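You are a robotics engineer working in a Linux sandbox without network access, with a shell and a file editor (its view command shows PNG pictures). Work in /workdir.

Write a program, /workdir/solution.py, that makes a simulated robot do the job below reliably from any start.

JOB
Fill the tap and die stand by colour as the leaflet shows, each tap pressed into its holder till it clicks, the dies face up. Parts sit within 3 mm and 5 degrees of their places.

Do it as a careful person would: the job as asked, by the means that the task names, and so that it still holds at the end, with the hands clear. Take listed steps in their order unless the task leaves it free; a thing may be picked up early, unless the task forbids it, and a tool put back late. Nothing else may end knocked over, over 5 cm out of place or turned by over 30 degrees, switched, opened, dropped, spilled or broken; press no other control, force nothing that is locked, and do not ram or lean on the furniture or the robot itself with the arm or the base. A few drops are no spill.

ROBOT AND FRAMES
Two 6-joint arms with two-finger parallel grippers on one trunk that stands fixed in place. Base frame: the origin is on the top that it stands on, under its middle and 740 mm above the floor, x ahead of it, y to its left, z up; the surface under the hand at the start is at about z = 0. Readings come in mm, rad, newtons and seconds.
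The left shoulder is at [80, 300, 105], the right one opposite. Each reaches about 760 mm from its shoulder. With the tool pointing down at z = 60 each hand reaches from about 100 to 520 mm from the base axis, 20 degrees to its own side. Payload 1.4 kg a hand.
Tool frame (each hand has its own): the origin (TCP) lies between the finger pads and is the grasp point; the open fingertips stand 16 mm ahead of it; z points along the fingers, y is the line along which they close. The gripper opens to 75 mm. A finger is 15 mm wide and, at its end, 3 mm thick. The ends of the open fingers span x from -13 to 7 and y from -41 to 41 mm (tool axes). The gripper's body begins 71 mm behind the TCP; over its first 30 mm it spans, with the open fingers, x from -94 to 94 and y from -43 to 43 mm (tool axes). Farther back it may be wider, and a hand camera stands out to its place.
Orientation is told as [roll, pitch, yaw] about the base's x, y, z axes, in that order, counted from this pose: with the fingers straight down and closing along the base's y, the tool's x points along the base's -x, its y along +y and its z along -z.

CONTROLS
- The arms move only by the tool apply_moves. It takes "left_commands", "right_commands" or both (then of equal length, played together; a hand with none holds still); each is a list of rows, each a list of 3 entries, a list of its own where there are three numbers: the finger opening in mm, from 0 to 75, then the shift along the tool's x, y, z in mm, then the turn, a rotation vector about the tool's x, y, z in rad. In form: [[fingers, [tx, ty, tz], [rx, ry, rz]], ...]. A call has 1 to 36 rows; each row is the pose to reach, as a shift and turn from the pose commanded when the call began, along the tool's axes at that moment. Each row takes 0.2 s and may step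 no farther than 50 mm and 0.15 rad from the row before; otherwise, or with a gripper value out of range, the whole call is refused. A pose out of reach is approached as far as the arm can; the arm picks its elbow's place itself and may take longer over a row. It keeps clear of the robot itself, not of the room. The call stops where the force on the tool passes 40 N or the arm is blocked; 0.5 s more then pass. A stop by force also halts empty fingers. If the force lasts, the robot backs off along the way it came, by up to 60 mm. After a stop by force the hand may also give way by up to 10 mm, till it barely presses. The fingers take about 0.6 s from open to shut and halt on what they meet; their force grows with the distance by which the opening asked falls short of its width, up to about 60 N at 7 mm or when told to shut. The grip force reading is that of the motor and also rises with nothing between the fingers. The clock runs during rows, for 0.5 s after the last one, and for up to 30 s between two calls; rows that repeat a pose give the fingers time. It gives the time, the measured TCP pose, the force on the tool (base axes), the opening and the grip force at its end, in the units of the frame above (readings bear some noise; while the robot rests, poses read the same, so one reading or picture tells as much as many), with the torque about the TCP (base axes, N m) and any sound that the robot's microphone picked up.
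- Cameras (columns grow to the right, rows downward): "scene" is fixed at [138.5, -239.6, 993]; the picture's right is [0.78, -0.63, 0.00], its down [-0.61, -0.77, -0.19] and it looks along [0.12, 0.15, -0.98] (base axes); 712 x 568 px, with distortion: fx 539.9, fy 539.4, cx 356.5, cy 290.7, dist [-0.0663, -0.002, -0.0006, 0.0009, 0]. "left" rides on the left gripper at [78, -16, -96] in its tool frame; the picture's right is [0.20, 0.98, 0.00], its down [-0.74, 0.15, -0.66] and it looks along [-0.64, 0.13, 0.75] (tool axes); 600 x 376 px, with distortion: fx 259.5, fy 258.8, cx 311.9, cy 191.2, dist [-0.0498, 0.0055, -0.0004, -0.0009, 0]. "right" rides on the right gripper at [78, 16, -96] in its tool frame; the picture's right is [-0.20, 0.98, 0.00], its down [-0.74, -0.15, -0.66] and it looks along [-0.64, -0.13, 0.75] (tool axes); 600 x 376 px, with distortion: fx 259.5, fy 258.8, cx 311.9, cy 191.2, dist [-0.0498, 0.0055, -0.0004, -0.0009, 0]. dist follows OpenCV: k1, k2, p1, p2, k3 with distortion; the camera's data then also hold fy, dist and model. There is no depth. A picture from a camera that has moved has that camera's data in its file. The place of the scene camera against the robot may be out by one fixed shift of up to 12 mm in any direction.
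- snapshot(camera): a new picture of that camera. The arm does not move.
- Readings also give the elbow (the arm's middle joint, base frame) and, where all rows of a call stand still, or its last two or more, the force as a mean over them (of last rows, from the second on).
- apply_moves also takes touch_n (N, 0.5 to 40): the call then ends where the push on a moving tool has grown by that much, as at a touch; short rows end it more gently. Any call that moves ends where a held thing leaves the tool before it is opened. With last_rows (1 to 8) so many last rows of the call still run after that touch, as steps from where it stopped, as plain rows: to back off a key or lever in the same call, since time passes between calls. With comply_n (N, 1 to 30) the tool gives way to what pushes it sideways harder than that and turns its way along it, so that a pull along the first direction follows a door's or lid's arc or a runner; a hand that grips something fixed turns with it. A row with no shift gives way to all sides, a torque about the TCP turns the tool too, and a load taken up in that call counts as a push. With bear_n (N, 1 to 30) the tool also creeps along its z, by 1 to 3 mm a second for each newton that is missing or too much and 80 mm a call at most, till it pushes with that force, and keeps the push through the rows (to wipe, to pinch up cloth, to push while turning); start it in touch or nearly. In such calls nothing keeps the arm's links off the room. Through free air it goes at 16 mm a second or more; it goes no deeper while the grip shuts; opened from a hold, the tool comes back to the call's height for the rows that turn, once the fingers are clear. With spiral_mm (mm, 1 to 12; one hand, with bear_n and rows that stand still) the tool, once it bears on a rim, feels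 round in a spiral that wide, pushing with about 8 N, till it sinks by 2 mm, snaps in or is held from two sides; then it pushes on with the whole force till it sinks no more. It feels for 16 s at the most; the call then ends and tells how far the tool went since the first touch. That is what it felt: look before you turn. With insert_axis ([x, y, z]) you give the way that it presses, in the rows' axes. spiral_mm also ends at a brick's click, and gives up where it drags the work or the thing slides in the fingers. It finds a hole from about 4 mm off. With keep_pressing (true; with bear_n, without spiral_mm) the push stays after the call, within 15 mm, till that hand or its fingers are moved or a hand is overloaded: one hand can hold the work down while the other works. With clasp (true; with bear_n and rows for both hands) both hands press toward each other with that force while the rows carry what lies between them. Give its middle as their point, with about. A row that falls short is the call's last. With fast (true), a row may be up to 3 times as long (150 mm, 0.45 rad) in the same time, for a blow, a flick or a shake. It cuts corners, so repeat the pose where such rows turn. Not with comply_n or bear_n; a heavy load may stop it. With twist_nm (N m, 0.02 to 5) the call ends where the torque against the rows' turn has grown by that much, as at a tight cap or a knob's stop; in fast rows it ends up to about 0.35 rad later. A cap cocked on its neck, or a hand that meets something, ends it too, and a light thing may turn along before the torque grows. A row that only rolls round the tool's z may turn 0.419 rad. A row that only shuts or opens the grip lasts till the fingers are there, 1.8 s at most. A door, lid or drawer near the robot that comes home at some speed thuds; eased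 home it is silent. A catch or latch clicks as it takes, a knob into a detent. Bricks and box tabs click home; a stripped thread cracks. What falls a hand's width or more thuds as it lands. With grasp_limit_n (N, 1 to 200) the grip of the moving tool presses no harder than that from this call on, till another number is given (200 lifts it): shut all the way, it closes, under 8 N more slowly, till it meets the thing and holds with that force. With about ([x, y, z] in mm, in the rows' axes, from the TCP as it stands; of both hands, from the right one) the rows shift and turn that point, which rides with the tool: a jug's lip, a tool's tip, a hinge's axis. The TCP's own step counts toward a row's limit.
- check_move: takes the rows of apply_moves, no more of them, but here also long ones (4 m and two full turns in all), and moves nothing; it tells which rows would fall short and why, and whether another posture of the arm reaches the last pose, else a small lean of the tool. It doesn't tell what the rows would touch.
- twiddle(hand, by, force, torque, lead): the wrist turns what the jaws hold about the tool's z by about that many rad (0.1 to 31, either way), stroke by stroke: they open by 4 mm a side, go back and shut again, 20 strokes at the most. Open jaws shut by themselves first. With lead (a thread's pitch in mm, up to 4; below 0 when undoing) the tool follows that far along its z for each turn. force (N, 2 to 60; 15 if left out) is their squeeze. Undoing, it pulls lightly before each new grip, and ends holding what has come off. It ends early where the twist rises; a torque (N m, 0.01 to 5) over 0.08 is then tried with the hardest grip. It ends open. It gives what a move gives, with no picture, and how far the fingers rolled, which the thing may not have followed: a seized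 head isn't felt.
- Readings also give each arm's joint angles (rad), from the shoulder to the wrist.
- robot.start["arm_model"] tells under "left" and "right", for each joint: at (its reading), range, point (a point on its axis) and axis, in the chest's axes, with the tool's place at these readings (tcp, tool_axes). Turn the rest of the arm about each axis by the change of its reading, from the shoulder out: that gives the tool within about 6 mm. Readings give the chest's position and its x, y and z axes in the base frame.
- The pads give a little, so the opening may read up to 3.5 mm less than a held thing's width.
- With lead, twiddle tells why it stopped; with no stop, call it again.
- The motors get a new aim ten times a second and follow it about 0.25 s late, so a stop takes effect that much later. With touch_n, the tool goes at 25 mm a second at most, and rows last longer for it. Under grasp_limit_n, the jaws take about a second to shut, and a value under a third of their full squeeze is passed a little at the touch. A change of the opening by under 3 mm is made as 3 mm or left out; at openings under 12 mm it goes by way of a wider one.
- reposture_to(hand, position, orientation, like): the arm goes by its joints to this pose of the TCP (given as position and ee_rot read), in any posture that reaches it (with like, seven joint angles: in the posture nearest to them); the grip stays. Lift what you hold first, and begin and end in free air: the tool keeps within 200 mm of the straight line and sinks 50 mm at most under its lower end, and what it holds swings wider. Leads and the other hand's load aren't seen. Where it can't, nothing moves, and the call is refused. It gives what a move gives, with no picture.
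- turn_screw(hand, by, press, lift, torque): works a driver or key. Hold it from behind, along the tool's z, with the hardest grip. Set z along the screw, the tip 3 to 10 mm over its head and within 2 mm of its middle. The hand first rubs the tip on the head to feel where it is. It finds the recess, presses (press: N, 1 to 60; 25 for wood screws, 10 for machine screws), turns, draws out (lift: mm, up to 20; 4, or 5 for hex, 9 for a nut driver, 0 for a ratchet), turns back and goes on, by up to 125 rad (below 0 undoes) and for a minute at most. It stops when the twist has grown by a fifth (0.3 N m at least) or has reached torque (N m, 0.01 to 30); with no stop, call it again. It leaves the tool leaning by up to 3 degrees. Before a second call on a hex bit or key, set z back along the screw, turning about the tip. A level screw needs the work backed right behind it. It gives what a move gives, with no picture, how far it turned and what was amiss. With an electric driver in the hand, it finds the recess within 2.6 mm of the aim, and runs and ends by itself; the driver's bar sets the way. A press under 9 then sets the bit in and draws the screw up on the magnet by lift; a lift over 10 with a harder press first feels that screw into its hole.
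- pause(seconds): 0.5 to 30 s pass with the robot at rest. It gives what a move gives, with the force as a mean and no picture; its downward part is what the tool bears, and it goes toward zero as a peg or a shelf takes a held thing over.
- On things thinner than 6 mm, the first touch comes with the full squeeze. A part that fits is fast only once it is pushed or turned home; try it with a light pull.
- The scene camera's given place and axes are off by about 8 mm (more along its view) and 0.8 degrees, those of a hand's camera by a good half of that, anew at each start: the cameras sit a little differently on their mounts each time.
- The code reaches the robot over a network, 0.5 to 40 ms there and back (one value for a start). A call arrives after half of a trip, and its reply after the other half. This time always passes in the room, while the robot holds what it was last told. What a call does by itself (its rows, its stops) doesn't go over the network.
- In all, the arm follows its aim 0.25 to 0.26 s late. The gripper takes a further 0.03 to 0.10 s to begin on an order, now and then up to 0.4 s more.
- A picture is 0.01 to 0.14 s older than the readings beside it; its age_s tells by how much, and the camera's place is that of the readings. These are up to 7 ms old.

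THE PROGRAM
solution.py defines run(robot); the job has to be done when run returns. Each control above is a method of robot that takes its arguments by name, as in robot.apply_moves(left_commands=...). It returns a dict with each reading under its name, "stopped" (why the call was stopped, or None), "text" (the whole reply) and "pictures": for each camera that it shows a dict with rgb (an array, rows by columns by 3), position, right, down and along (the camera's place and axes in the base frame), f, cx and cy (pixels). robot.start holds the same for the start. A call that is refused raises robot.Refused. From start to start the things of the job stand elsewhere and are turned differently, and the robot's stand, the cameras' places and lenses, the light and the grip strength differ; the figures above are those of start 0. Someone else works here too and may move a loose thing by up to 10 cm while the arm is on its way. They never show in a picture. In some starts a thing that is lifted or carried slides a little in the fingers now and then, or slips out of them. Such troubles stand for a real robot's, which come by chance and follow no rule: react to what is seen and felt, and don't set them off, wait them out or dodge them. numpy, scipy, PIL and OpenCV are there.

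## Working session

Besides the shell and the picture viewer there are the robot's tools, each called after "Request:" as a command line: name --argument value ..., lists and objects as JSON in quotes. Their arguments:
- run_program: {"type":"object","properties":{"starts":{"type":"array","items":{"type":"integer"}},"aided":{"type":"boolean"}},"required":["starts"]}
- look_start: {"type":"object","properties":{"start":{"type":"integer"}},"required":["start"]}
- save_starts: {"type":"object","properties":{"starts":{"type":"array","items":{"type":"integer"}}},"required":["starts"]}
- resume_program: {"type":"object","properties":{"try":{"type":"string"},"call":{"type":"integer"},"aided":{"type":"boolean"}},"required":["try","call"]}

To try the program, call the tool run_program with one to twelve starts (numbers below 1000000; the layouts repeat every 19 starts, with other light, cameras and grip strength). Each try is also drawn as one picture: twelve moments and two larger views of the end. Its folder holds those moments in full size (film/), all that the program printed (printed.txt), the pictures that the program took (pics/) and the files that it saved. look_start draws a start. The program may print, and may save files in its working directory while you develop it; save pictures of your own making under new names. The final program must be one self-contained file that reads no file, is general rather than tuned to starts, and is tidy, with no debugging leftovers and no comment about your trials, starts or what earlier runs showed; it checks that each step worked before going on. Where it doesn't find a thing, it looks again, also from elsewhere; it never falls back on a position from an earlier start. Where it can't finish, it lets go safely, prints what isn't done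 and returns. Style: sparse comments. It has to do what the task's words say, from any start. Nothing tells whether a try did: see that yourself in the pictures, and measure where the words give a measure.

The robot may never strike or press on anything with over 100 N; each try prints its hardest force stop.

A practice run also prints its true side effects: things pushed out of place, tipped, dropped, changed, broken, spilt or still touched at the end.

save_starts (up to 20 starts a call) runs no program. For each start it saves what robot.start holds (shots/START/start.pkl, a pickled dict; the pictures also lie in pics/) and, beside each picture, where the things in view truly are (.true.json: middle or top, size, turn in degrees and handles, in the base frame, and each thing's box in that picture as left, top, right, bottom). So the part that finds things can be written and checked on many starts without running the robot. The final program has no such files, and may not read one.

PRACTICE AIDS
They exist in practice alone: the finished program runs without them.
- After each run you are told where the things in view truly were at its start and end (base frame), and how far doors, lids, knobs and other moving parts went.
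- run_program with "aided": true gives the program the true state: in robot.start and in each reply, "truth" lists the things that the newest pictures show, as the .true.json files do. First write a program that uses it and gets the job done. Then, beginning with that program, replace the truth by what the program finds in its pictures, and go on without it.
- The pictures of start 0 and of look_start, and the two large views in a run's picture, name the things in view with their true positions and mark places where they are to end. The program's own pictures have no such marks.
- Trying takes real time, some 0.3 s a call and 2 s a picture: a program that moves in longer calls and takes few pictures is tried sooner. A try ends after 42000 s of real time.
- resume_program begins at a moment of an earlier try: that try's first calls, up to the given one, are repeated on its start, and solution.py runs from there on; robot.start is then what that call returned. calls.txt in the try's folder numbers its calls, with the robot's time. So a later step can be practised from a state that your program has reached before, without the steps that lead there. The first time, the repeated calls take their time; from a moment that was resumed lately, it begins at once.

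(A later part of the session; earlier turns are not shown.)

```bash
cd /workdir && export OMP_NUM_THREADS=1 OPENBLAS_NUM_THREADS=1 && python3 dev/final.py && wc tmp/final.py && cp tmp/final.py solution.py && sed -n 1,420p solution.py
```

```text
undefined set()
unused defs []
unused imports []
unused attrs set()
unused const RED
unused const GREEN
unused const BLUE
unused local likeness {'T', 'view'}
unused local bite {'tilt', 'T'}
unused local bite {'tilt'}
unused local outline {'eye'}
lines 2241 longest [129, 129, 130, 130, 130, 130, 130, 131, 131, 131, 131, 132] over 140: 0
  2241  14002 109051 tmp/final.py
"""Fills the tap and die stand by colour: the dies, then the holders, then each tap pressed in till it clicks.

Parts and stand are found by fitting their outlines to the pictures; the same fits calibrate cameras and arms.
Lengths are in mm, and poses are 4 x 4 matrices in the base frame.
"""
import contextlib
import copy
import functools
import itertools

import cv2
import numpy as np
from scipy import ndimage
from scipy.sparse.csgraph import dijkstra
from scipy.spatial.transform import Rotation

UP = np.array([0.0, 0.0, 1.0])
DOWN = np.diag([-1.0, 1.0, -1.0])
COLOURS = ("yellow", "red", "green", "blue")


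class Snag(Exception):
    """A step did not go as planned."""


# ---------------------------------------------------------------- geometry

def unit(v):
    return v / np.maximum(np.linalg.norm(v, axis=-1, keepdims=True), 1e-9)


def cross(a, b):
    a, b = np.asarray(a), np.asarray(b)
    return a[..., [1, 2, 0]] * b[..., [2, 0, 1]] - a[..., [2, 0, 1]] * b[..., [1, 2, 0]]


def norm(v):
    return np.linalg.norm(v, axis=-1)


def rot(v):
    return cv2.Rodrigues(np.asarray(v, float))[0]


def rotvec(R):
    return Rotation.from_matrix(R).as_rotvec()


def pose(R=None, p=(0, 0, 0)):
    T = np.eye(4)
    if R is not None:
        T[:3, :3] = R
    T[:3, 3] = p
    return T


def inv(T):
    return pose(T[:3, :3].T, -T[:3, :3].T @ T[:3, 3])


def at(T, P):
    return np.asarray(P, float) @ T[:3, :3].T + T[:3, 3]


def shifted(T, d):
    return pose(T[:3, :3], T[:3, 3] + d)


def nudged(T, x):
    return T @ pose(rot(x[:3]), x[3:6])


def flat(x, y, z=0.0, yaw=0.0):
    return pose(rot(UP * yaw), (x, y, z))


def tool_rot(yaw, tilt):
    """Fingers closing level, leaning by tilt towards the heading yaw."""
    return rot(UP * yaw) @ rot([0, -tilt, 0]) @ DOWN


def turn_onto(a, b):
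    c = cross(a, b)
    return rot(unit(c) * np.arctan2(np.linalg.norm(c), a @ b))


def angle(a, b):
    return np.degrees(np.arctan2(np.linalg.norm(cross(a, b)), a @ b))


def between(A, B, f):
    return pose(rot(rotvec(B[:3, :3] @ A[:3, :3].T) * f) @ A[:3, :3], A[:3, 3] * (1 - f) + B[:3, 3] * f)


def frame(y, z):
    x = unit(cross(y, z))
    return np.c_[x, cross(z, x), z]


def upright(T):
    return T[2, 2] > 0.7


def lying(T):
    return abs(T[2, 2]) <= 0.7


def endwise(held):
    """Whether the fingers close along a part's axis, given its pose in the tool's frame."""
    return abs(held[1, 2]) > 0.7


JOINTS = [0, 1, 3, 4, 5, 6]


class Chain:
    """Kinematics of one arm, referred to its upright posture."""
    ZERO = np.array([0, 0, 0, 0, np.pi / 2, 0])
    lean = np.eye(4)

    def __init__(self, model, chest):
        self.limits = np.array(model["range"])[JOINTS]
        self.zero = np.array(model["at"])[JOINTS]
        self.point = np.array(model["point"])[JOINTS] + chest
        self.axis = unit(np.array(model["axis"])[JOINTS])
        self.tool = pose(Rotation.from_matrix(np.array(model["tool_axes"]).T).as_matrix(), model["tcp"] + chest)
        tool, self.point, axis = self.links(self.ZERO)
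        self.zero, self.axis, self.tool = self.ZERO, np.round(axis), pose(None, tool[:3, 3])
        self.base = self.point[0, :2].copy()
        self.point[:, 1] = self.tool[1, 3] = self.base[1]
        self.wrist = np.array([self.point[5, 0], self.base[1], self.point[4, 2]])

    def links(self, q):
        T, points, axes = self.lean, [], []
        for p, a, turn in zip(self.point, self.axis, q - self.zero):
            points.append(at(T, p))
            axes.append(T[:3, :3] @ a)
            R = rot(a * turn)
            T = T @ pose(R, p - R @ p)
        return T @ self.tool, np.array(points), np.array(axes)

    def frames(self, Q):
        """Each link's displacement from the upright posture, for many postures at once."""
        T, out = self.lean, []
        for p, a, turn in zip(self.point, self.axis, (Q - self.zero).T):
            K, M = cross(np.eye(3), a), np.tile(np.eye(4), (len(Q), 1, 1))
            M[:, :3, :3] += np.sin(turn)[:, None, None] * K + (1 - np.cos(turn))[:, None, None] * (K @ K)
            M[:, :3, 3] = p - M[:, :3, :3] @ p
            T = T @ M
            out.append(T)
        return out

    def fk(self, q):
        return self.links(q)[0]

    def jacobian(self, q, point=(0, 0, 0)):
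        T, points, axes = self.links(q)
        return np.vstack([cross(axes, at(T, point) - points).T, axes.T])

    def ik(self, T):
        T = inv(self.lean) @ T
        R, P = T[:3, :3], self.point
        W = T[:3, 3] - R @ (self.tool[:3, 3] - self.wrist)
        heading = np.arctan2(W[1] - self.base[1], W[0] - self.base[0])
        R = rot(-UP * heading) @ R
        pitch = np.arctan2(R[0, 2], R[2, 2]) % (2 * np.pi)
        swing, roll = -np.arcsin(np.clip(R[1, 2], -1, 1)), np.arctan2(R[1, 0], R[1, 1])
        upper, fore, hand = (complex(d[2], d[0]) for d in (P[2] - P[1], P[3] - P[2], self.wrist - P[3]))
        goal = complex(W[2] - P[1, 2], np.hypot(*(W[:2] - self.base)) - P[1, 0] + P[0, 0]) - hand * np.exp(1j * pitch)
        c = (abs(goal) ** 2 - abs(upper) ** 2 - abs(fore) ** 2) / (2 * abs(upper) * abs(fore))
        if abs(c) > 1:
            return None
        elbow = np.arccos(c) - np.angle(fore / upper)
        shoulder = np.angle(goal / (upper + fore * np.exp(1j * elbow)))
        return self.ZERO + np.array([heading * self.axis[0, 2], shoulder, elbow, pitch - shoulder - elbow,
                                     swing * self.axis[4, 0], roll * self.axis[5, 2]])

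    def postures(self, poses):
        """The postures for a line of poses, up to the first that is out of reach."""
        return list(itertools.takewhile(lambda q: q is not None, map(self.ik, poses)))

    def margin(self, q):
        return -1.0 if q is None else min((q - self.limits[:, 0]).min(), (self.limits[:, 1] - q).min())

    def weight(self, q):
        """Rough gravity torque on each joint, N m."""
        T, points, axes = self.links(q)
        masses = ((1, 1.2, points[1:3].mean(0)), (2, 1.0, points[2:4].mean(0)), (3, 0.45, points[4]),
                  (5, 0.9, at(T, (-35, 0, -100))))
        lever = np.array([sum(m * (p - points[j]) for last, m, p in masses if last >= j) for j in range(6)])
        return -9.81e-3 * (lever[:, 1] * axes[:, 0] - lever[:, 0] * axes[:, 1])


# ---------------------------------------------------------------- pictures

YELLOW, RED, GREEN, BLUE, TABLE, WOOD, STEEL, LIGHT = range(8)


def ramp(x, a, b):
    return np.clip((x - a) / (b - a), 0, 1)


def colour_maps(rgb):
    """Per pixel, how much it looks like each material, after white balance."""
    log, value = np.log(rgb + 8), rgb.max(2)
    rg, gb = log[..., 0] - log[..., 1], log[..., 1] - log[..., 2]
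    neutral = (np.abs(rg) < 0.16) & (np.abs(gb - 0.05) < 0.17) & (gb - rg < 0.3) & (value > 80) & (value < 245)
    cast = (np.median(rg[neutral]), np.median(gb[neutral])) if neutral.sum() > 1000 else (0, 0.06)
    rg, gb, lit = rg - float(cast[0]), gb - float(cast[1]), ramp(value, 14, 28)
    yellow = ramp(gb - 1.4 * np.abs(rg), 0.1, 0.8)
    red = ramp(rg - 0.45 * np.maximum(gb, 0), 0.05, 0.55)
    green = ramp(np.minimum(-rg, 1.5 * gb), 0.4, 0.9)
    blue = ramp(-rg - gb - 2 * np.maximum(gb, 0), 0.15, 0.9)
    table = ramp(np.minimum(-rg, 2 * gb), 0.06, 0.16) * (1 - green)
    wood = ramp(np.minimum(rg, gb), 0.1, 0.27) * ramp(np.maximum(red, yellow), 0.8, 0.3)
    steel = ramp(np.hypot(rg, gb), 0.24, 0.08) * ramp(value, 45, 70)
    return np.array([m * lit for m in (yellow, red, green, blue, table, wood, steel)] + [log.mean(2) * 1.5], np.float32)


def sample(image, uv, smooth=cv2.INTER_LINEAR):
    shape = uv.shape[:-1]
    uv = np.clip(uv, -3e4, 3e4).astype(np.float32).reshape(-1, shape[-1], 2)
    out = cv2.remap(image, uv, None, smooth, borderMode=cv2.BORDER_REPLICATE)
    return out.reshape(shape + image.shape[2:])


class View:
    """One picture with the pose of its camera."""

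    def __init__(self, picture):
        self.rgb = cv2.GaussianBlur(np.asarray(picture["rgb"], np.float32), (0, 0), 0.7)
        self.maps = colour_maps(self.rgb)
        self.size = np.array(self.rgb.shape[1::-1])
        self.focal = np.array([picture["f"], picture.get("fy", picture["f"])], float)
        self.centre = np.array([picture["cx"], picture["cy"]], float)
        self.dist = np.array(picture.get("dist", np.zeros(5)), float)
        axes = np.array([picture["right"], picture["down"], picture["along"]], float).T
        self.T = pose(Rotation.from_matrix(axes).as_matrix(), picture["position"])
        self.open = np.ones(self.rgb.shape[:2], np.uint8)
        self.source, self.state, self.plan = None, None, (None,)

    @property
    def eye(self):
        return self.T[:3, 3]

    def project(self, P, T=None):
        T = self.T if T is None else T
        X = (np.asarray(P, float) - T[:3, 3]) @ T[:3, :3]
        z = np.maximum(X[..., 2], 1e-3)
        x, y = X[..., 0] / z, X[..., 1] / z
        r2 = np.minimum(x * x + y * y, 4)
        k1, k2, p1, p2, k3 = self.dist
        g = 1 + r2 * (k1 + r2 * (k2 + r2 * k3))
        return np.stack([x * g + 2 * p1 * x * y + p2 * (r2 + 2 * x * x),
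                         y * g + 2 * p2 * x * y + p1 * (r2 + 2 * y * y)], -1) * self.focal + self.centre

    def sees(self, uv, border=3):
        ok = ((uv >= border) & (uv < self.size - 1 - border)).all(-1)
        ij = np.where(ok[..., None], uv, 0).round().astype(int)
        return ok & (self.open[ij[..., 1], ij[..., 0]] > 0)

    def without(self, hulls):
        """The same picture with some convex bodies masked."""
        view = copy.copy(self)
        view.open, view.plan = self.open.copy(), (None,)
        for P in hulls:
            if ((P - self.eye) @ self.T[:3, 2]).min() > 30:
                cv2.fillConvexPoly(view.open, cv2.convexHull(self.project(P).round().astype(np.int32)), 0)
        return view

    def blobs(self, colour):
        """The ray to each patch of paint, scaled to a depth of 1, and the patch's area at that depth."""
        paint = (self.maps[colour] > 0.55) & (self.rgb.max(2) > 90 * (colour == YELLOW)) & (self.open > 0)
        paint = cv2.morphologyEx(paint.astype(np.uint8), cv2.MORPH_CLOSE, np.ones((3, 3), np.uint8))
        stats, centres = cv2.connectedComponentsWithStats(paint)[2:]
        xy = cv2.undistortPoints((centres[:, None] - self.centre) / self.focal, np.eye(3), self.dist)[1:, 0]
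        return zip(np.c_[xy, np.ones(len(xy))] @ self.T[:3, :3].T, stats[1:, cv2.CC_STAT_AREA] / self.focal.prod())

    def kind_at(self, kind, uv):
        uv = np.clip(uv, 0, self.size - 1.001)
        uv[..., 1] += kind * self.size[1]
        return sample(self.maps.reshape(-1, self.size[0]), uv)

    def scale(self, p):
        """Pixels per millimetre at a point."""
        return self.focal[0] / max((p - self.eye) @ self.T[:3, 2], 20.0)


# ---------------------------------------------------------------- shapes

def edges(P, along, out, kind, side=1):
    """Rows of edge samples: point, tangent, outward way, material, and the side it lies on (0: any step in colour)."""
    rows = np.empty((len(P), 11))
    rows[:, :3], rows[:, 3:6], rows[:, 6:9], rows[:, 9], rows[:, 10] = P, along, out, kind, side
    return rows


def line(a, b, out, kind, n, side=1):
    a, b = np.array(a, float), np.array(b, float)
    f = 0.1 + 0.8 * np.arange(n)[:, None] / max(n - 1, 1)
    return edges(a + (b - a) * f, unit(b - a), out, kind, side)


@functools.cache
def spokes(n):
    a = (np.arange(n) + 0.5) * 2 * np.pi / n
    out = np.c_[np.cos(a), np.sin(a), np.zeros(n)]
    return out, cross(UP, out)


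def circle(centre, r, kind, n, side=1):
    out, along = spokes(n)
    return edges(centre + r * out, along, out, kind, side)


def rectangle(centre, hx, hy, kind, nx, ny):
    c = np.array(centre, float)
    return np.vstack([line(c + (s * hx, -hy, 0), c + (s * hx, hy, 0), (s, 0, 0), kind, ny) for s in (1, -1)]
                     + [line(c + (-hx, s * hy, 0), c + (hx, s * hy, 0), (0, s, 0), kind, nx) for s in (1, -1)])


def limbs(eye, r, z0, z1, kind, n):
    spread = np.arccos(min(r / max(np.hypot(eye[0], eye[1]), 1e-6), 1.0))
    if spread < 0.5:
        return np.zeros((0, 11))
    rows = []
    for a in np.arctan2(eye[1], eye[0]) + np.array([spread, -spread]):
        out = np.array([np.cos(a), np.sin(a), 0])
        rows.append(line(r * out + UP * z0, r * out + UP * z1, out, kind, n))
    return np.vstack(rows)


def facing(rows, eye):
    return ((eye - rows[:, :3]) * rows[:, 6:9]).sum(1) > 0


def blocked(P, eye, r, z0, z1):
    """Whether an upright cylinder lies between the points and the eye."""
    d = eye - P
    a, b = np.maximum((d[:, :2] ** 2).sum(1), 1e-9), (P[:, :2] * d[:, :2]).sum(1)
    disc = b * b - a * ((P[:, :2] ** 2).sum(1) - r * r)
    root = np.sqrt(np.maximum(disc, 0))
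    dz = np.where(np.abs(d[:, 2]) < 1e-6, 1e-6, d[:, 2])
    t0, t1 = (z0 - P[:, 2]) / dz, (z1 - P[:, 2]) / dz
    first = np.maximum(np.maximum((-b - root) / a, np.minimum(t0, t1)), 0)
    return (disc > 0) & (first < np.minimum(np.minimum((-b + root) / a, np.maximum(t0, t1)), 1))


def drum(eye, r, z0, z1, kind, n, m, side=1):
    """The silhouette of a cylinder."""
    rows = [limbs(eye, r, z0, z1, kind, m)]
    for z, way in ((z1, 1), (z0, -1)):
        rim = circle(UP * z, r, kind, n)
        rows.append(rim[facing(rim, eye) != ((eye[2] - z) * way > 0)])
        rows[-1][:, 8] = way
    rows = np.vstack(rows)
    rows[:, 10] = side
    return rows


def stripe(eye, r, z0, z1, kind, n):
    """Both edges of a painted band, where it faces the eye."""
    rows = []
    for z, way in ((z1, 1), (z0, -1)):
        rim = circle(UP * z, r, kind, n)
        rim = rim[(unit(eye - rim[:, :3]) * rim[:, 6:9]).sum(1) > 0.35]
        rim[:, 6:9] = UP * way
        rows.append(rim)
    return np.vstack(rows)


PAD = np.array([0.0, 0.0, 12.0])


def toe(tilt):
    """How far the fingertips reach below the pad's point."""
    return 4 * np.cos(tilt) + max(6 * np.sin(tilt), -11 * np.sin(tilt))


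class Part:
    """A round part, with its origin in the middle of its foot."""

    def __init__(self, colour):
        self.colour, self.name = colour, COLOURS[colour] + " " + type(self).__name__.lower()

    def grasp(self, T, R):
        """The tool's pose, turned by R, that takes the part at T."""
        tilt = np.arctan2(-R[2, 0], -R[2, 2])
        waist, bite = self.bite(T, tilt)
        p = at(T, UP * (self.height / 2 if endwise(R.T @ T[:3, :3]) else waist))
        return pose(R, np.r_[p[:2], max(p[2] - bite, 1.0) + toe(tilt)] - R @ PAD)

    def span(self, held):
        """The widest that the part is between the fingers."""
        return self.height + 16 * norm(held[::2, 2]) if endwise(held) else 2 * self.radius

    def laid(self, x, y, z, yaw, sag=0):
        """The pose on its side, with the marked spot over (x, y) and the foot dipping by the angle sag."""
        T = pose(rot(UP * yaw) @ rot([0, np.pi / 2 - sag, 0]))
        return shifted(T, (x, y, z - self.lowest(T)) - T[:3, 2] * (1, 1, 0) * self.mark)

    def lowest(self, T):
        return T[2, 3] + min(T[2, 2] * end - r * norm(T[:2, 2]) for r, *ends in self.solids for end in ends)

    def painted_at(self, p, R, eye):
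        """The pose, turned by R, at which the eye sees the middle of the paint at p."""
        rows = self.outline((eye - p) @ R + UP * self.mark)
        paint = rows[rows[:, 9] == self.colour, :3]
        return pose(R, p - R @ (paint.mean(0) if len(paint) else UP * self.mark))

    def likeness(self, view, T):
        return 1.0

    def visible(self, rows, eye):
        rows = np.vstack(rows)
        for r, z0, z1 in self.solids:
            rows = rows[~blocked(rows[:, :3], eye, r - 0.5, z0 + 0.5, z1 - 0.5)]
        return rows
```

```bash
cd /workdir && sed -n 420,900p solution.py
```

```text
class Die(Part):
    rest, depth, sags, turn_step = 0.0, 4.0, (0.0, -np.pi / 2), 0.25

    def __init__(self, colour):
        super().__init__(colour)
        self.radius, self.height = ((15, 11), (19, 14), (22.5, 18), (27.5, 22))[colour]
        self.solids, self.mark, self.slim = [(self.radius, 0, self.height)], self.height / 2, self.radius
        self.weight, self.paint = 6.3e-5 * np.pi * self.radius ** 2 * self.height, 8 * self.radius
        self.spot = STEEL, self.height, np.array([0.65, 0.9, 1.15, 1.5]) * self.radius
        self.place = np.array([-17.5, Stand.COLUMNS[colour], Stand.height - self.depth])

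    def bite(self, T, tilt):
        return self.mark, 8 if lying(T) else self.mark - max(5, 0.37 * self.height) + 2 * abs(tilt)

    def turned_over(self, T):
        return T @ pose(DOWN, UP * self.height)

    def lettering(self, view, T):
        """How much dark lettering a picture shows round the face; the four holes cancel out."""
        P = spokes(144)[0][:, None] * np.linspace(0.5, 0.96, 24)[:, None] * self.radius + UP * self.height
        dark = cv2.morphologyEx(view.kind_at(LIGHT, view.project(at(T, P))), cv2.MORPH_BLACKHAT, np.ones((1, 13)))
        quarters = ndimage.uniform_filter1d(dark[:, 8:16].mean(1), 13, mode="wrap").reshape(4, 36)
        return quarters - np.median(quarters, 0)

    def outline(self, eye):
        r, middle = self.radius, self.height / 2
        way = np.sign(eye[2] - middle)
        far = circle(UP * (middle + way * (middle - 0.5)), r - 0.4, STEEL, 48)
        near = circle(UP * (middle + way * (middle - 1.0)), r, LIGHT, 48)
        band = stripe(eye, r + 0.1, middle - 2, middle + 2, self.colour, 32)
        if abs(eye[2] - middle) - middle > 0.22 * norm(eye):
            return np.vstack([far[~facing(far, eye)], near[facing(near, eye)], band])
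        under = circle(UP * (middle - way * (middle - 0.7)), r - 0.3, LIGHT, 24, 0)
        return np.vstack([band, limbs(eye, r, middle - 2, middle + 2, self.colour, 4), under[facing(under, eye)]])


class Holder(Part):
    radius, slim, height, mark, weight, paint = 19.0, 19.0, 46.0, 30.0, 1.5, 700
    rest, depth, sags, turn_step = 0.0, 20.0, (0.0, 0.3, -0.73, -np.pi / 2), 0.3
    solids = [(12.2, 0, 20), (18.9, 21, 38.5), (13, 38.5, 45.4)]

    def __init__(self, colour):
        super().__init__(colour)
        self.spot = colour, 28.0, (0, 17, 32, 45)
        self.place = np.array([42.5, Stand.COLUMNS[colour], Stand.height - self.depth])

    def bite(self, T, tilt):
        return self.mark, 6

    def outline(self, eye):
        nose, lip = drum(eye, 13, 41, 45.3, STEEL, 32, 0), circle(UP * 45.2, 13, LIGHT, 32)
        stub = drum(eye, 12.2, 0.5, 19, LIGHT, 24, 5, -1)
        sleeve = drum(eye, 18.95, 21.3, 38.4, self.colour, 40, 6)
        if eye[2] < 20:
            # The sleeve's underside is black.
            band = stripe(eye, 18.95, 21.3, 38.4, self.colour, 40)
            sleeve[sleeve[:, 2] < 22, 9:] = LIGHT, -1
            sleeve = np.vstack([sleeve, band[band[:, 2] < 22]])
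            stub = stub[~blocked(stub[:, :3], 2 * stub[:, :3] - eye, *self.solids[1])]
        rows = [sleeve, nose[nose[:, 2] > 44], stub[stub[:, 2] < 18.5]]
        rows = self.visible(rows + [lip[facing(lip, eye) & (eye[2] > 46 + 0.4 * norm(eye))]], eye)
        # Between the fingers its top is shaded, so any step in colour has to do.
        rows[(rows[:, 2] > 38) & (norm(eye - UP * self.mark) < 150), 10] = 0
        return rows


class Tap(Part):
    rest, depth, mark, sags, turn_step = 5.0, 24.0, 50.5, (0.02,), 0.17

    def __init__(self, colour):
        super().__init__(colour)
        self.radius, self.slim, self.height = ((5, 4.9, 88), (7, 5.5, 98), (8.5, 7, 112), (10.5, 7.9, 118))[colour]
        self.solids = [(self.slim, 0, self.height - 32), (self.radius, self.height - 32, self.height)]
        self.weight, self.paint = 7.5e-5 * np.pi * self.slim ** 2 * self.height, 11 * self.slim
        self.spot = colour, 55.0, (0, 4, 14, 24), 6
        self.place = np.array([42.5, Stand.COLUMNS[colour], Stand.height - Holder.depth + Holder.height - self.depth])
        self.ring = (47.2, 46.8, 48.2, 48.8)[colour]

    def bite(self, T, tilt):
        return 66 if lying(T) else self.height - 16, 9

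    def outline(self, eye):
        r, z0, z1 = self.slim + 0.1, self.ring, self.ring + 5.6
        sides = limbs(eye, self.slim, 16, z0, LIGHT, 8)
        sides[:, 10] = 0
        return np.vstack([stripe(eye, r, z0, z1, self.colour, 24), limbs(eye, r, z0 + 0.5, z1 - 0.5, self.colour, 4), sides])

    def likeness(self, view, T):
        """Whether there is metal on both sides of the ring: smooth below it and fluted above."""
        across = unit(cross(T[:3, 2], view.eye - T[:3, 3])) * self.slim * np.linspace(-0.7, 0.7, 7)[:, None]
        along = np.array([[18], [self.height - 27]]) + np.arange(0, 23, 2)
        uv = view.project(at(T, UP * along[..., None])[:, :, None] + across)
        light = view.kind_at(LIGHT, uv)
        rough = np.abs(np.diff(light, 2, 2)).mean((1, 2)) + np.abs(np.diff(light, 1, 1)).mean((1, 2))
        other = np.max([view.kind_at(kind, uv[:, :, 2:5]) for kind in (TABLE, WOOD, self.colour)], 0).mean((1, 2)).max()
        return ramp(other, 0.8, 0.3) * (0.6 + 0.4 * ramp(rough[1] / (rough[0] + 0.01), 0.6, 1.5) * view.sees(uv).mean())


class Plinth:
    """The stand or the rack, as far as it hides the foot of a part in it."""
    solids, height = [(40, 0, 25)], 27


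class Stand:
    COLUMNS = (102.0, 37.0, -30.0, -102.0)
    name, solids, height, half = "stand", (), 26.0, np.array([69.2, 140.1])

    def label(self, colour):
        return np.array([-57.15, self.COLUMNS[colour], self.height])

    def outline(self, eye):
        rim = rectangle(UP * self.height, *self.half, WOOD, 16, 32)
        rows = [rim[~facing(rim, eye)]]
        for colour, y in enumerate(self.COLUMNS):
            rows += [circle((42.45, y, self.height), 12.85, LIGHT, 20, -1), rectangle(self.label(colour), 8.2, 22.2, colour, 3, 8)]
        return np.vstack(rows)


# ---------------------------------------------------------------- edge fitting

def pixel_normals(view, T, rows):
    p = view.project(at(T, rows[:, :3]))
    t = unit(view.project(at(T, rows[:, :3] + 0.3 * rows[:, 3:6])) - p)
    n = np.c_[t[:, 1], -t[:, 0]]
    way = ((view.project(at(T, rows[:, :3] + 0.3 * rows[:, 6:9])) - p) * n).sum(1)
    return p, n * np.where(way < 0, -1, 1)[:, None]


def exposed(view, shape, T, others=()):
    rows = shape.outline(at(inv(T), view.eye))
    if lying(T):
        # Steel faces on edge mirror the bench.
        rows[(rows[:, 9] >= STEEL) & (rows[:, 10] > 0), 10] = 0
    P = at(T, rows[:, :3])
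    keep = view.sees(view.project(P))
    for other, where in others:
        aside = norm(cross(where[:3, 3] - T[:3, 3], unit(view.eye - T[:3, 3])))
        if isinstance(shape, Part) and aside > other.height + shape.height + 30:
            continue
        back = inv(where)
        for r, z0, z1 in other.solids:
            keep &= ~blocked(at(back, P), at(back, view.eye), r + 2, z0 - 1, z1 + 2)
    return rows[keep], keep.mean() if len(keep) else 0.0


def contrast(view, rows, p, n, step):
    """How well the pixels p separate each sample's material from its surroundings, 0 to 1."""
    kind, side = rows[:, 9].astype(int), rows[:, 10]
    inner, outer = p - step * n, p + step * n
    inside = view.kind_at(kind, inner)
    rise = side * (inside - view.kind_at(kind, outer))
    if not side.all() or YELLOW in kind:
        drop = np.log((sample(view.rgb, inner) + 8) / (sample(view.rgb, outer) + 8))
        # Shaded wood looks yellow too, but is darker than the paint.
        rise = np.where(kind == YELLOW, np.maximum(rise, inside * (drop[..., 1] - 0.1)), rise)
        rise = np.where(side, rise, 1.5 * norm(drop))
    return np.clip(rise, 0, 1)


def trace(view, T, rows, reach):
    p, n = pixel_normals(view, T, rows)
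    s = np.arange(-reach - 1, reach + 1.01, 0.5)
    G = p + n * s[:, None, None]
    colour = sample(view.rgb, G, cv2.INTER_CUBIC)
    slope, s = np.linalg.norm(colour[2:] - colour[:-2], axis=-1), s[1:-1]
    fitting = contrast(view, rows, G[1:-1], n, 1.5)
    peak = (slope[1:-1] >= slope[:-2]) & (slope[1:-1] >= slope[2:])
    merit = (np.sqrt(slope) * fitting * np.exp(-0.5 * (s[:, None] / reach) ** 2))[1:-1] * peak
    j, i = merit.argmax(0) + 1, np.arange(len(p))
    a, b, c = slope[j - 1, i], slope[j, i], slope[j + 1, i]
    offset = s[j] + 0.25 * np.clip((a - c) / np.minimum(a - 2 * b + c, -1e-6), -1, 1)
    weight = ramp(fitting[j, i], 0.08, 0.3) * ramp(b, 2, 6) * (merit.max(0) > 0)
    return p + n * offset[:, None], n, weight


def scan(view, shape, T, shifts, others=()):
    """How well a picture shows a shape's edges, for each shift of its pose."""
    rows = exposed(view, shape, T, others)[0]
    if len(rows) < 8:
        return np.zeros(len(shifts))
    p = view.project(at(T, rows[:, :3]) + shifts[:, None])
    return (np.sqrt(contrast(view, rows, p, pixel_normals(view, T, rows)[1], 2.0)) * view.sees(p)).mean(1)


def best_shift(view, shape, T, shifts, others=()):
    return shifted(T, shifts[np.argmax(scan(view, shape, T, shifts, others) - 0.03 * norm(shifts) / norm(shifts).max())])


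def disc(radius, step):
    g = np.arange(-int(radius / step), int(radius / step) + 1) * step
    P = np.stack(np.meshgrid(g, g, [0.0]), -1).reshape(-1, 3)
    return P[np.linalg.norm(P, axis=1) <= radius]


class Fit:
    """Pose of a shape from its edges in a picture; spread is the prior's sigma in the shape's own axes."""

    def __init__(self, view, shape, T, spread, others=(), reaches=(5, 3, 2)):
        spread = np.asarray(spread, float)
        prior = np.linalg.inv(np.diag(spread ** 2) if spread.ndim == 1 else spread)
        start, x = T, np.zeros(6)
        self.T, self.info, self.support, self.count, self.shown = T, np.zeros((6, 6)), 0.0, 0, 0.0
        self.view, self.camera, self.shape = view, view.T, shape
        for reach in reaches:
            rows, self.shown = exposed(view, shape, self.T, others)
            if len(rows) < 8:
                self.support = self.count = 0.0
                return
            q, n, w = trace(view, self.T, rows, reach)
            P, sigma = rows[:, :3], 0.4 * np.sqrt(max(len(rows) / 25, 1))
            for _ in range(4):
                p = view.project(at(self.T, P + 1e-4 * np.eye(4, 3, -1)[:, None]))
                e, slope = ((p[0] - q) * n).sum(1), ((p[1:] - p[0]) * n).sum(2).T * 1e4
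                A = np.hstack([cross(P, slope), slope])
                k = w / (1 + (e / (0.25 * reach)) ** 2) / sigma ** 2
                self.info = A.T @ (A * k[:, None])
                x = x - np.linalg.solve(self.info + prior, A.T @ (k * e) + prior @ x)
                self.T = nudged(start, x)
            good = (np.abs(((view.project(at(self.T, P)) - q) * n).sum(1)) < 1.0) * w
            self.support, self.count = good.mean(), good.sum()


class Fingers:
    """Outline of the two fingers in the tool frame."""
    INNER = np.array([[6, 0, 16], [-4.7, 0, 16.2], [-14.2, 0, 6], [-21.9, 0, -4], [-31.7, 0, -18], [-41.8, 0, -32]])
    OUTER = np.array([[6, 2.6, 16], [6.7, 7, -11.5], [7.2, 19.2, -42]])
    SECTIONS = (14.5, -5, 3), (7, -13, 4), (-3, -21, 6), (-14, -29, 9), (-28, -43, 14), (-44, -66, 20), (-60, -95, 26)

    def __init__(self, gap):
        self.gap = gap

    def outline(self, eye):
        rows = []
        for s in (1, -1):
            inner, outer = (V * (1, s, 1) + (0, s * self.gap / 2, 0) for V in (self.INNER, self.OUTER))
            rows += [line(a, b, (-1, -s, 1), LIGHT, n, -1) for a, b, n in zip(inner, inner[1:], (4, 5, 5, 6, 6))]
            rows += [line(a, b, (0, s, 0), LIGHT, n, -1) for a, b, n in zip(outer, outer[1:], (12, 18))]
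            rows.append(line(inner[0], outer[0], UP, LIGHT, 2, -1))
        return np.vstack(rows)

    def hulls(self):
        tip = [(x, y, 16) for x in (6, -5) for y in (0, 2.6)]
        waist = [(x, y, -11.5) for x in (7, -28) for y in (0, 7)]
        root = [(x, y, z) for x, z in ((7, -42), (5, -54), (-15, -80), (-60, -55)) for y in (0, 26)]
        parts = [np.array(V) * (1, s, 1) + (0, s * self.gap / 2, 0) for V in (tip + waist, waist + root) for s in (1, -1)]
        wide = max(self.gap / 2 + 28, 52)
        return parts + [np.array([(x, y, z) for x in (-8, -90) for y in (-wide, wide) for z in (-60, -110)])]

    def balls(self):
        out = []
        for z, back, thick in self.SECTIONS:
            r = thick / 2
            for x in np.linspace(back + r, 7 - r, int((7 - back) / (r + 8)) + 1):
                out += [(x, s * (self.gap / 2 + r), z, r) for s in (1, -1)]
        return out


# ---------------------------------------------------------------- searching a picture

FIELD = np.mgrid[-70:740:3, -720:460:3, 0:1].astype(float)[..., 0].transpose(1, 2, 0)


def annulus(inner, outer):
    g = np.arange(-int(outer / 3), int(outer / 3) + 1) * 3
    d = np.hypot(*np.meshgrid(g, g))
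    K = ((d >= inner) & (d <= outer)).astype(np.float32)
    return K / K.sum()


def patches(view, kind, z, radii, lonely=1):
    """Over the bench at height z, how well the picture shows a patch of one material, of about the given size."""
    key = z, view.T.tobytes()
    if view.plan[0] != key:
        P = FIELD + UP * z
        uv, ahead = view.project(P), (P - view.eye) @ view.T[:3, 2]
        view.plan = key, uv, view.sees(uv) & (ahead > 0.55 * np.linalg.norm(P - view.eye, axis=-1)) & (view.focal[0] > 0.4 * ahead)
    plan = sample(view.maps[kind], view.plan[1]) * view.plan[2]
    return cv2.filter2D(plan, -1, annulus(*radii[:2])) - lonely * cv2.filter2D(plan, -1, annulus(*radii[2:]))


def peaks(score, places, count, allowed):
    i, j = np.nonzero((score >= cv2.dilate(score, np.ones((9, 9)))) & allowed)
    out = []
    for p in places[i, j][np.argsort(-score[i, j])]:
        if len(out) < count and all(norm(p - o) > 20 for o in out):
            out.append(p)
    return out


def spots(view, kind, z, radii, lonely=1, count=3, allowed=True):
    score = patches(view, kind, z, radii, lonely)
    return peaks(score, FIELD, count, (score > 0.1 + 0.1 / lonely) & allowed)


@functools.cache
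def attitudes(step):
    """Turns that lead a part's axis every way, about a step apart."""
    return [rot(UP * yaw) @ rot([0, lean, 0]) for lean in np.linspace(0, np.pi, 2 * int(np.pi / 2 / step) + 1)
            for yaw in np.linspace(0, 2 * np.pi, int(2 * np.pi * np.sin(lean) / step) + 1, endpoint=False)]


def find_stand(view, stand):
    """The stand's best fit in a picture, starting from pairs of its labels."""
    labels = [spots(view, c, stand.height, (0, 8, 32, 45), count=5) for c in range(4)]
    guesses = []
    for a, b in itertools.combinations(range(4), 2):
        for p, q in itertools.product(labels[a], labels[b]):
            if 0.75 < np.linalg.norm(p - q) / (stand.COLUMNS[a] - stand.COLUMNS[b]) < 1.3:
                T = flat(0, 0, 0, np.arctan2(q[0] - p[0], p[1] - q[1]))
                T = shifted(T, (p + q - at(T, stand.label(a) + stand.label(b))) * (0.5, 0.5, 0))
                uv = view.project(at(T, [(x, y, stand.height) for x in (-30, 0, 20) for y in range(-120, 121, 30)]))
                near = sum(any(np.linalg.norm((at(T, stand.label(c)) - p)[:2]) < 22 for p in labels[c]) for c in range(4))
                guesses.append((near + 4 * (view.kind_at(WOOD, uv) * view.sees(uv)).mean(), T))
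    fits = []
    for _, T in sorted(guesses, key=lambda g: -g[0])[:3]:
        T = Fit(view, stand, T, [0.05] * 3 + [15] * 3, reaches=(10, 8, 5)).T
        fits.append(Fit(view, stand, T, [0.05] * 3 + [15] * 3))
    return max(fits, key=lambda f: f.count, default=None)


# ---------------------------------------------------------------- the arms

class Camera:
    """The fixed camera, with the error of its given pose."""

    def __init__(self):
        self.x = np.zeros(6)
        self.mean, self.info = np.zeros(6), np.diag(1 / np.array([0.012] * 3 + [9, 9, 14]) ** 2)

    def camera(self, state):
        return nudged(state, self.x)

    def sensitivity(self, state, p):
        return rigid_sensitivity(self.camera(state), p)


def rigid_sensitivity(T, p):
    """Turn, and shift at p, per turn and shift along the axes of T."""
    R = T[:3, :3]
    return np.block([[R, np.zeros((3, 3))], [cross(R.T, p - T[:3, 3]).T, R]])


class Hand:
    """Where a hand truly is: joint offsets, sag, backlash, the camera's seat and the base's lean, learnt from pictures."""
    SPREAD = np.array([0.03] * 6 + [0.002, 0.002, 0.01, 0.01, 0.01, 0.01] + [0.003]
                      + [0.008] * 3 + [4, 4, 6] + [0.004, 0.007, 0.001, 1.5, 2, 1.5])

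    def __init__(self, start, side):
        self.side = side
        self.chain, self.motors = (Chain(start["arm_model"][side], np.array(start["chest position"], float)) for _ in range(2))
        self.mean, self.info = np.zeros(25), np.diag(1 / self.SPREAD ** 2)
        self.mean[[1, 20]] = 0.012, -0.018
        self.x = self.mean.copy()
        reading = pose(Rotation.from_euler("xyz", start[side + "_ee_rot"]).as_matrix() @ DOWN, start[side + "_position"])
        self.seat = inv(reading) @ View(start["pictures"][side]).T

    @property
    def x(self):
        return self._x

    @x.setter
    def x(self, x):
        base = flat(*self.chain.base)
        self._x, self.chain.lean = x, nudged(base, x[19:]) @ inv(base)

    @property
    def mount(self):
        return nudged(self.seat, self.x[13:19])

    def terms(self, q, way):
        weight = self.chain.weight(q)
        slack = np.clip(weight / 0.05 - np.multiply(way, (1, 0, 0, 0, 0, 1)), -1, 1)
        return np.c_[np.eye(6), np.diag(weight - (0, 4, 5, 0, 0, 0)), slack]

    def true_joints(self, q, way):
        return q + self.terms(q, way) @ self.x[:13]

    def camera(self, state):
        return self.chain.fk(self.true_joints(*state)) @ self.mount

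    def sensitivity(self, state, p):
        T, points, axes = self.chain.links(self.true_joints(*state))
        joints = np.vstack([axes.T, cross(axes, p - points).T]) @ self.terms(*state)
        return np.c_[joints, rigid_sensitivity(T @ self.mount, p), rigid_sensitivity(flat(*self.chain.base), p)]

    def fit_mount(self, views):
        """Finds the camera's seat from the fingers' outline in pictures, given as (view, gap)."""
        info, x = np.diag(1 / self.SPREAD[13:19] ** 2), np.zeros(6)
        for view, gap in views:
            keep, view.T, view.open = (view.T, view.open), nudged(self.seat, x), np.ones_like(view.open)
            cov = np.linalg.inv(info)
            reach = 3 * np.sqrt(cov[3, 3]) + 1
            shifts = np.vstack([disc(reach, 0.8) + UP * z * reach for z in (-1, -0.5, 0, 0.5, 1)]) @ view.T[:3, :3].T
            S = rigid_sensitivity(view.T, np.zeros(3))
            fit = Fit(view, Fingers(gap), best_shift(view, Fingers(gap), np.eye(4), shifts), S @ cov @ S.T * 4)
            if fit.support > 0.45:
                seen = inv(self.seat) @ inv(fit.T) @ view.T
                gain = S.T @ fit.info @ S
                x = np.linalg.solve(info + gain, info @ x + gain @ np.r_[rotvec(seen[:3, :3]), seen[:3, 3]])
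                info = info + gain
            view.T, view.open = keep
        self.x[13:19] = self.mean[13:19] = x
        self.info[13:19, 13:19] = info

    def mask(self, view, gap):
        for hull in Fingers(gap).hulls():
            uv = np.clip(view.project(hull, self.mount), -2000, 2000)
            cv2.fillConvexPoly(view.open, cv2.convexHull(uv.round().astype(np.int32)), 0)
        view.open = cv2.erode(view.open, np.ones((7, 7), np.uint8))


class Arm(Hand):
    """Moves one arm in joint space, leading each joint by its friction and by the load."""
    STIFFNESS = np.array([80, 80, 80, 10, 10, 10]) * 1e3
    FRICTION = np.array([6, 13, 17, 14, 12, 17]) * 1e-3
    BREAKAWAY = np.array([13, 33, 26, 25, 20, 18]) * 1e-3
    SCATTER = np.array([2.5, 4, 4.5, 2, 1.5, 2]) * 1e-3
    LINK_BALLS, UPPER_BALLS, BODY_BALLS = 8, 12, 30

    def __init__(self, robot, side):
        super().__init__(robot.start, side)
        self.robot, self.opening, self.load, self.clicked = robot, 75.0, None, False
        self.stick, self.kick = self.FRICTION.copy(), np.tile(self.BREAKAWAY, (2, 1))
        self.way, self.doubt = np.zeros(6), np.ones(6)
        self.read(robot.start)
        self.aim, self.came_by = self.q.copy(), self.q[None]

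    def read(self, reply):
        q = np.array(reply[self.side + "_joint angles"])[JOINTS]
        T = self.motors.fk(q)
        R = Rotation.from_euler("xyz", reply[self.side + "_ee_rot"]).as_matrix() @ DOWN
        w = 1 / np.array([0.15] * 3 + [8e-4] * 3)
        miss = np.r_[reply[self.side + "_position"] - T[:3, 3], rotvec(R @ T[:3, :3].T)] * w
        A = self.motors.jacobian(q) * w[:, None]
        self.q = q + np.linalg.solve(A.T @ A + np.eye(6) / 7e-4 ** 2, A.T @ miss)
        self.gap, self.reply = reply[self.side + "_finger_gap"], reply
        self.clicked = self.clicked or any(word in str(reply.get("heard")) for word in ("snap", "click"))

    @property
    def posture(self):
        return self.true_joints(self.q, self.way)

    @property
    def T(self):
        return self.chain.fk(self.posture)

    def lookout(self, heading, radius, z, turn, tilt):
        heading, turn = -np.sign(self.chain.base[1]) * np.radians([heading, turn])
        p = self.chain.base + radius * np.array([np.cos(heading), np.sin(heading)])
        return pose(tool_rot(heading + turn, np.radians(tilt)), (*p, z))

    @property
    def parking(self):
        return self.lookout(-5, 190, 185, 0, 10)

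    def readings_for(self, q):
        return q - self.terms(q, 0) @ self.x[:13]

    def spring(self, q, force, point):
        """The lead of the joints' aims that makes a point of the tool exert a force."""
        return self.chain.jacobian(q, point)[:3].T @ force / self.STIFFNESS

    def sag(self, q):
        return 0 if self.load is None else self.spring(q, UP * self.load[0], self.load[1])

    def commands(self, poses, opening):
        """The rows from the first of some poses through the others."""
        steps = [inv(poses[0]) @ T for T in poses[1:]]
        return {self.side + "_commands": [[opening, D[:3, 3].tolist(), rotvec(D[:3, :3]).tolist()] for D in steps]}

    def allows(self, T):
        """Whether the robot's own guard lets the arm fold as far as a true pose needs."""
        q = self.chain.ik(T)
        if q is None or q[2] < 2.15:
            return q is not None
        poses = [self.motors.fk(q) for q in np.linspace(self.aim, self.readings_for(q), 13)]
        try:
            text = self.robot.check_move(**self.commands(poses, 75))["text"]
            return "no clear posture" not in text or "the other arm" in text
        except self.robot.Refused:
```

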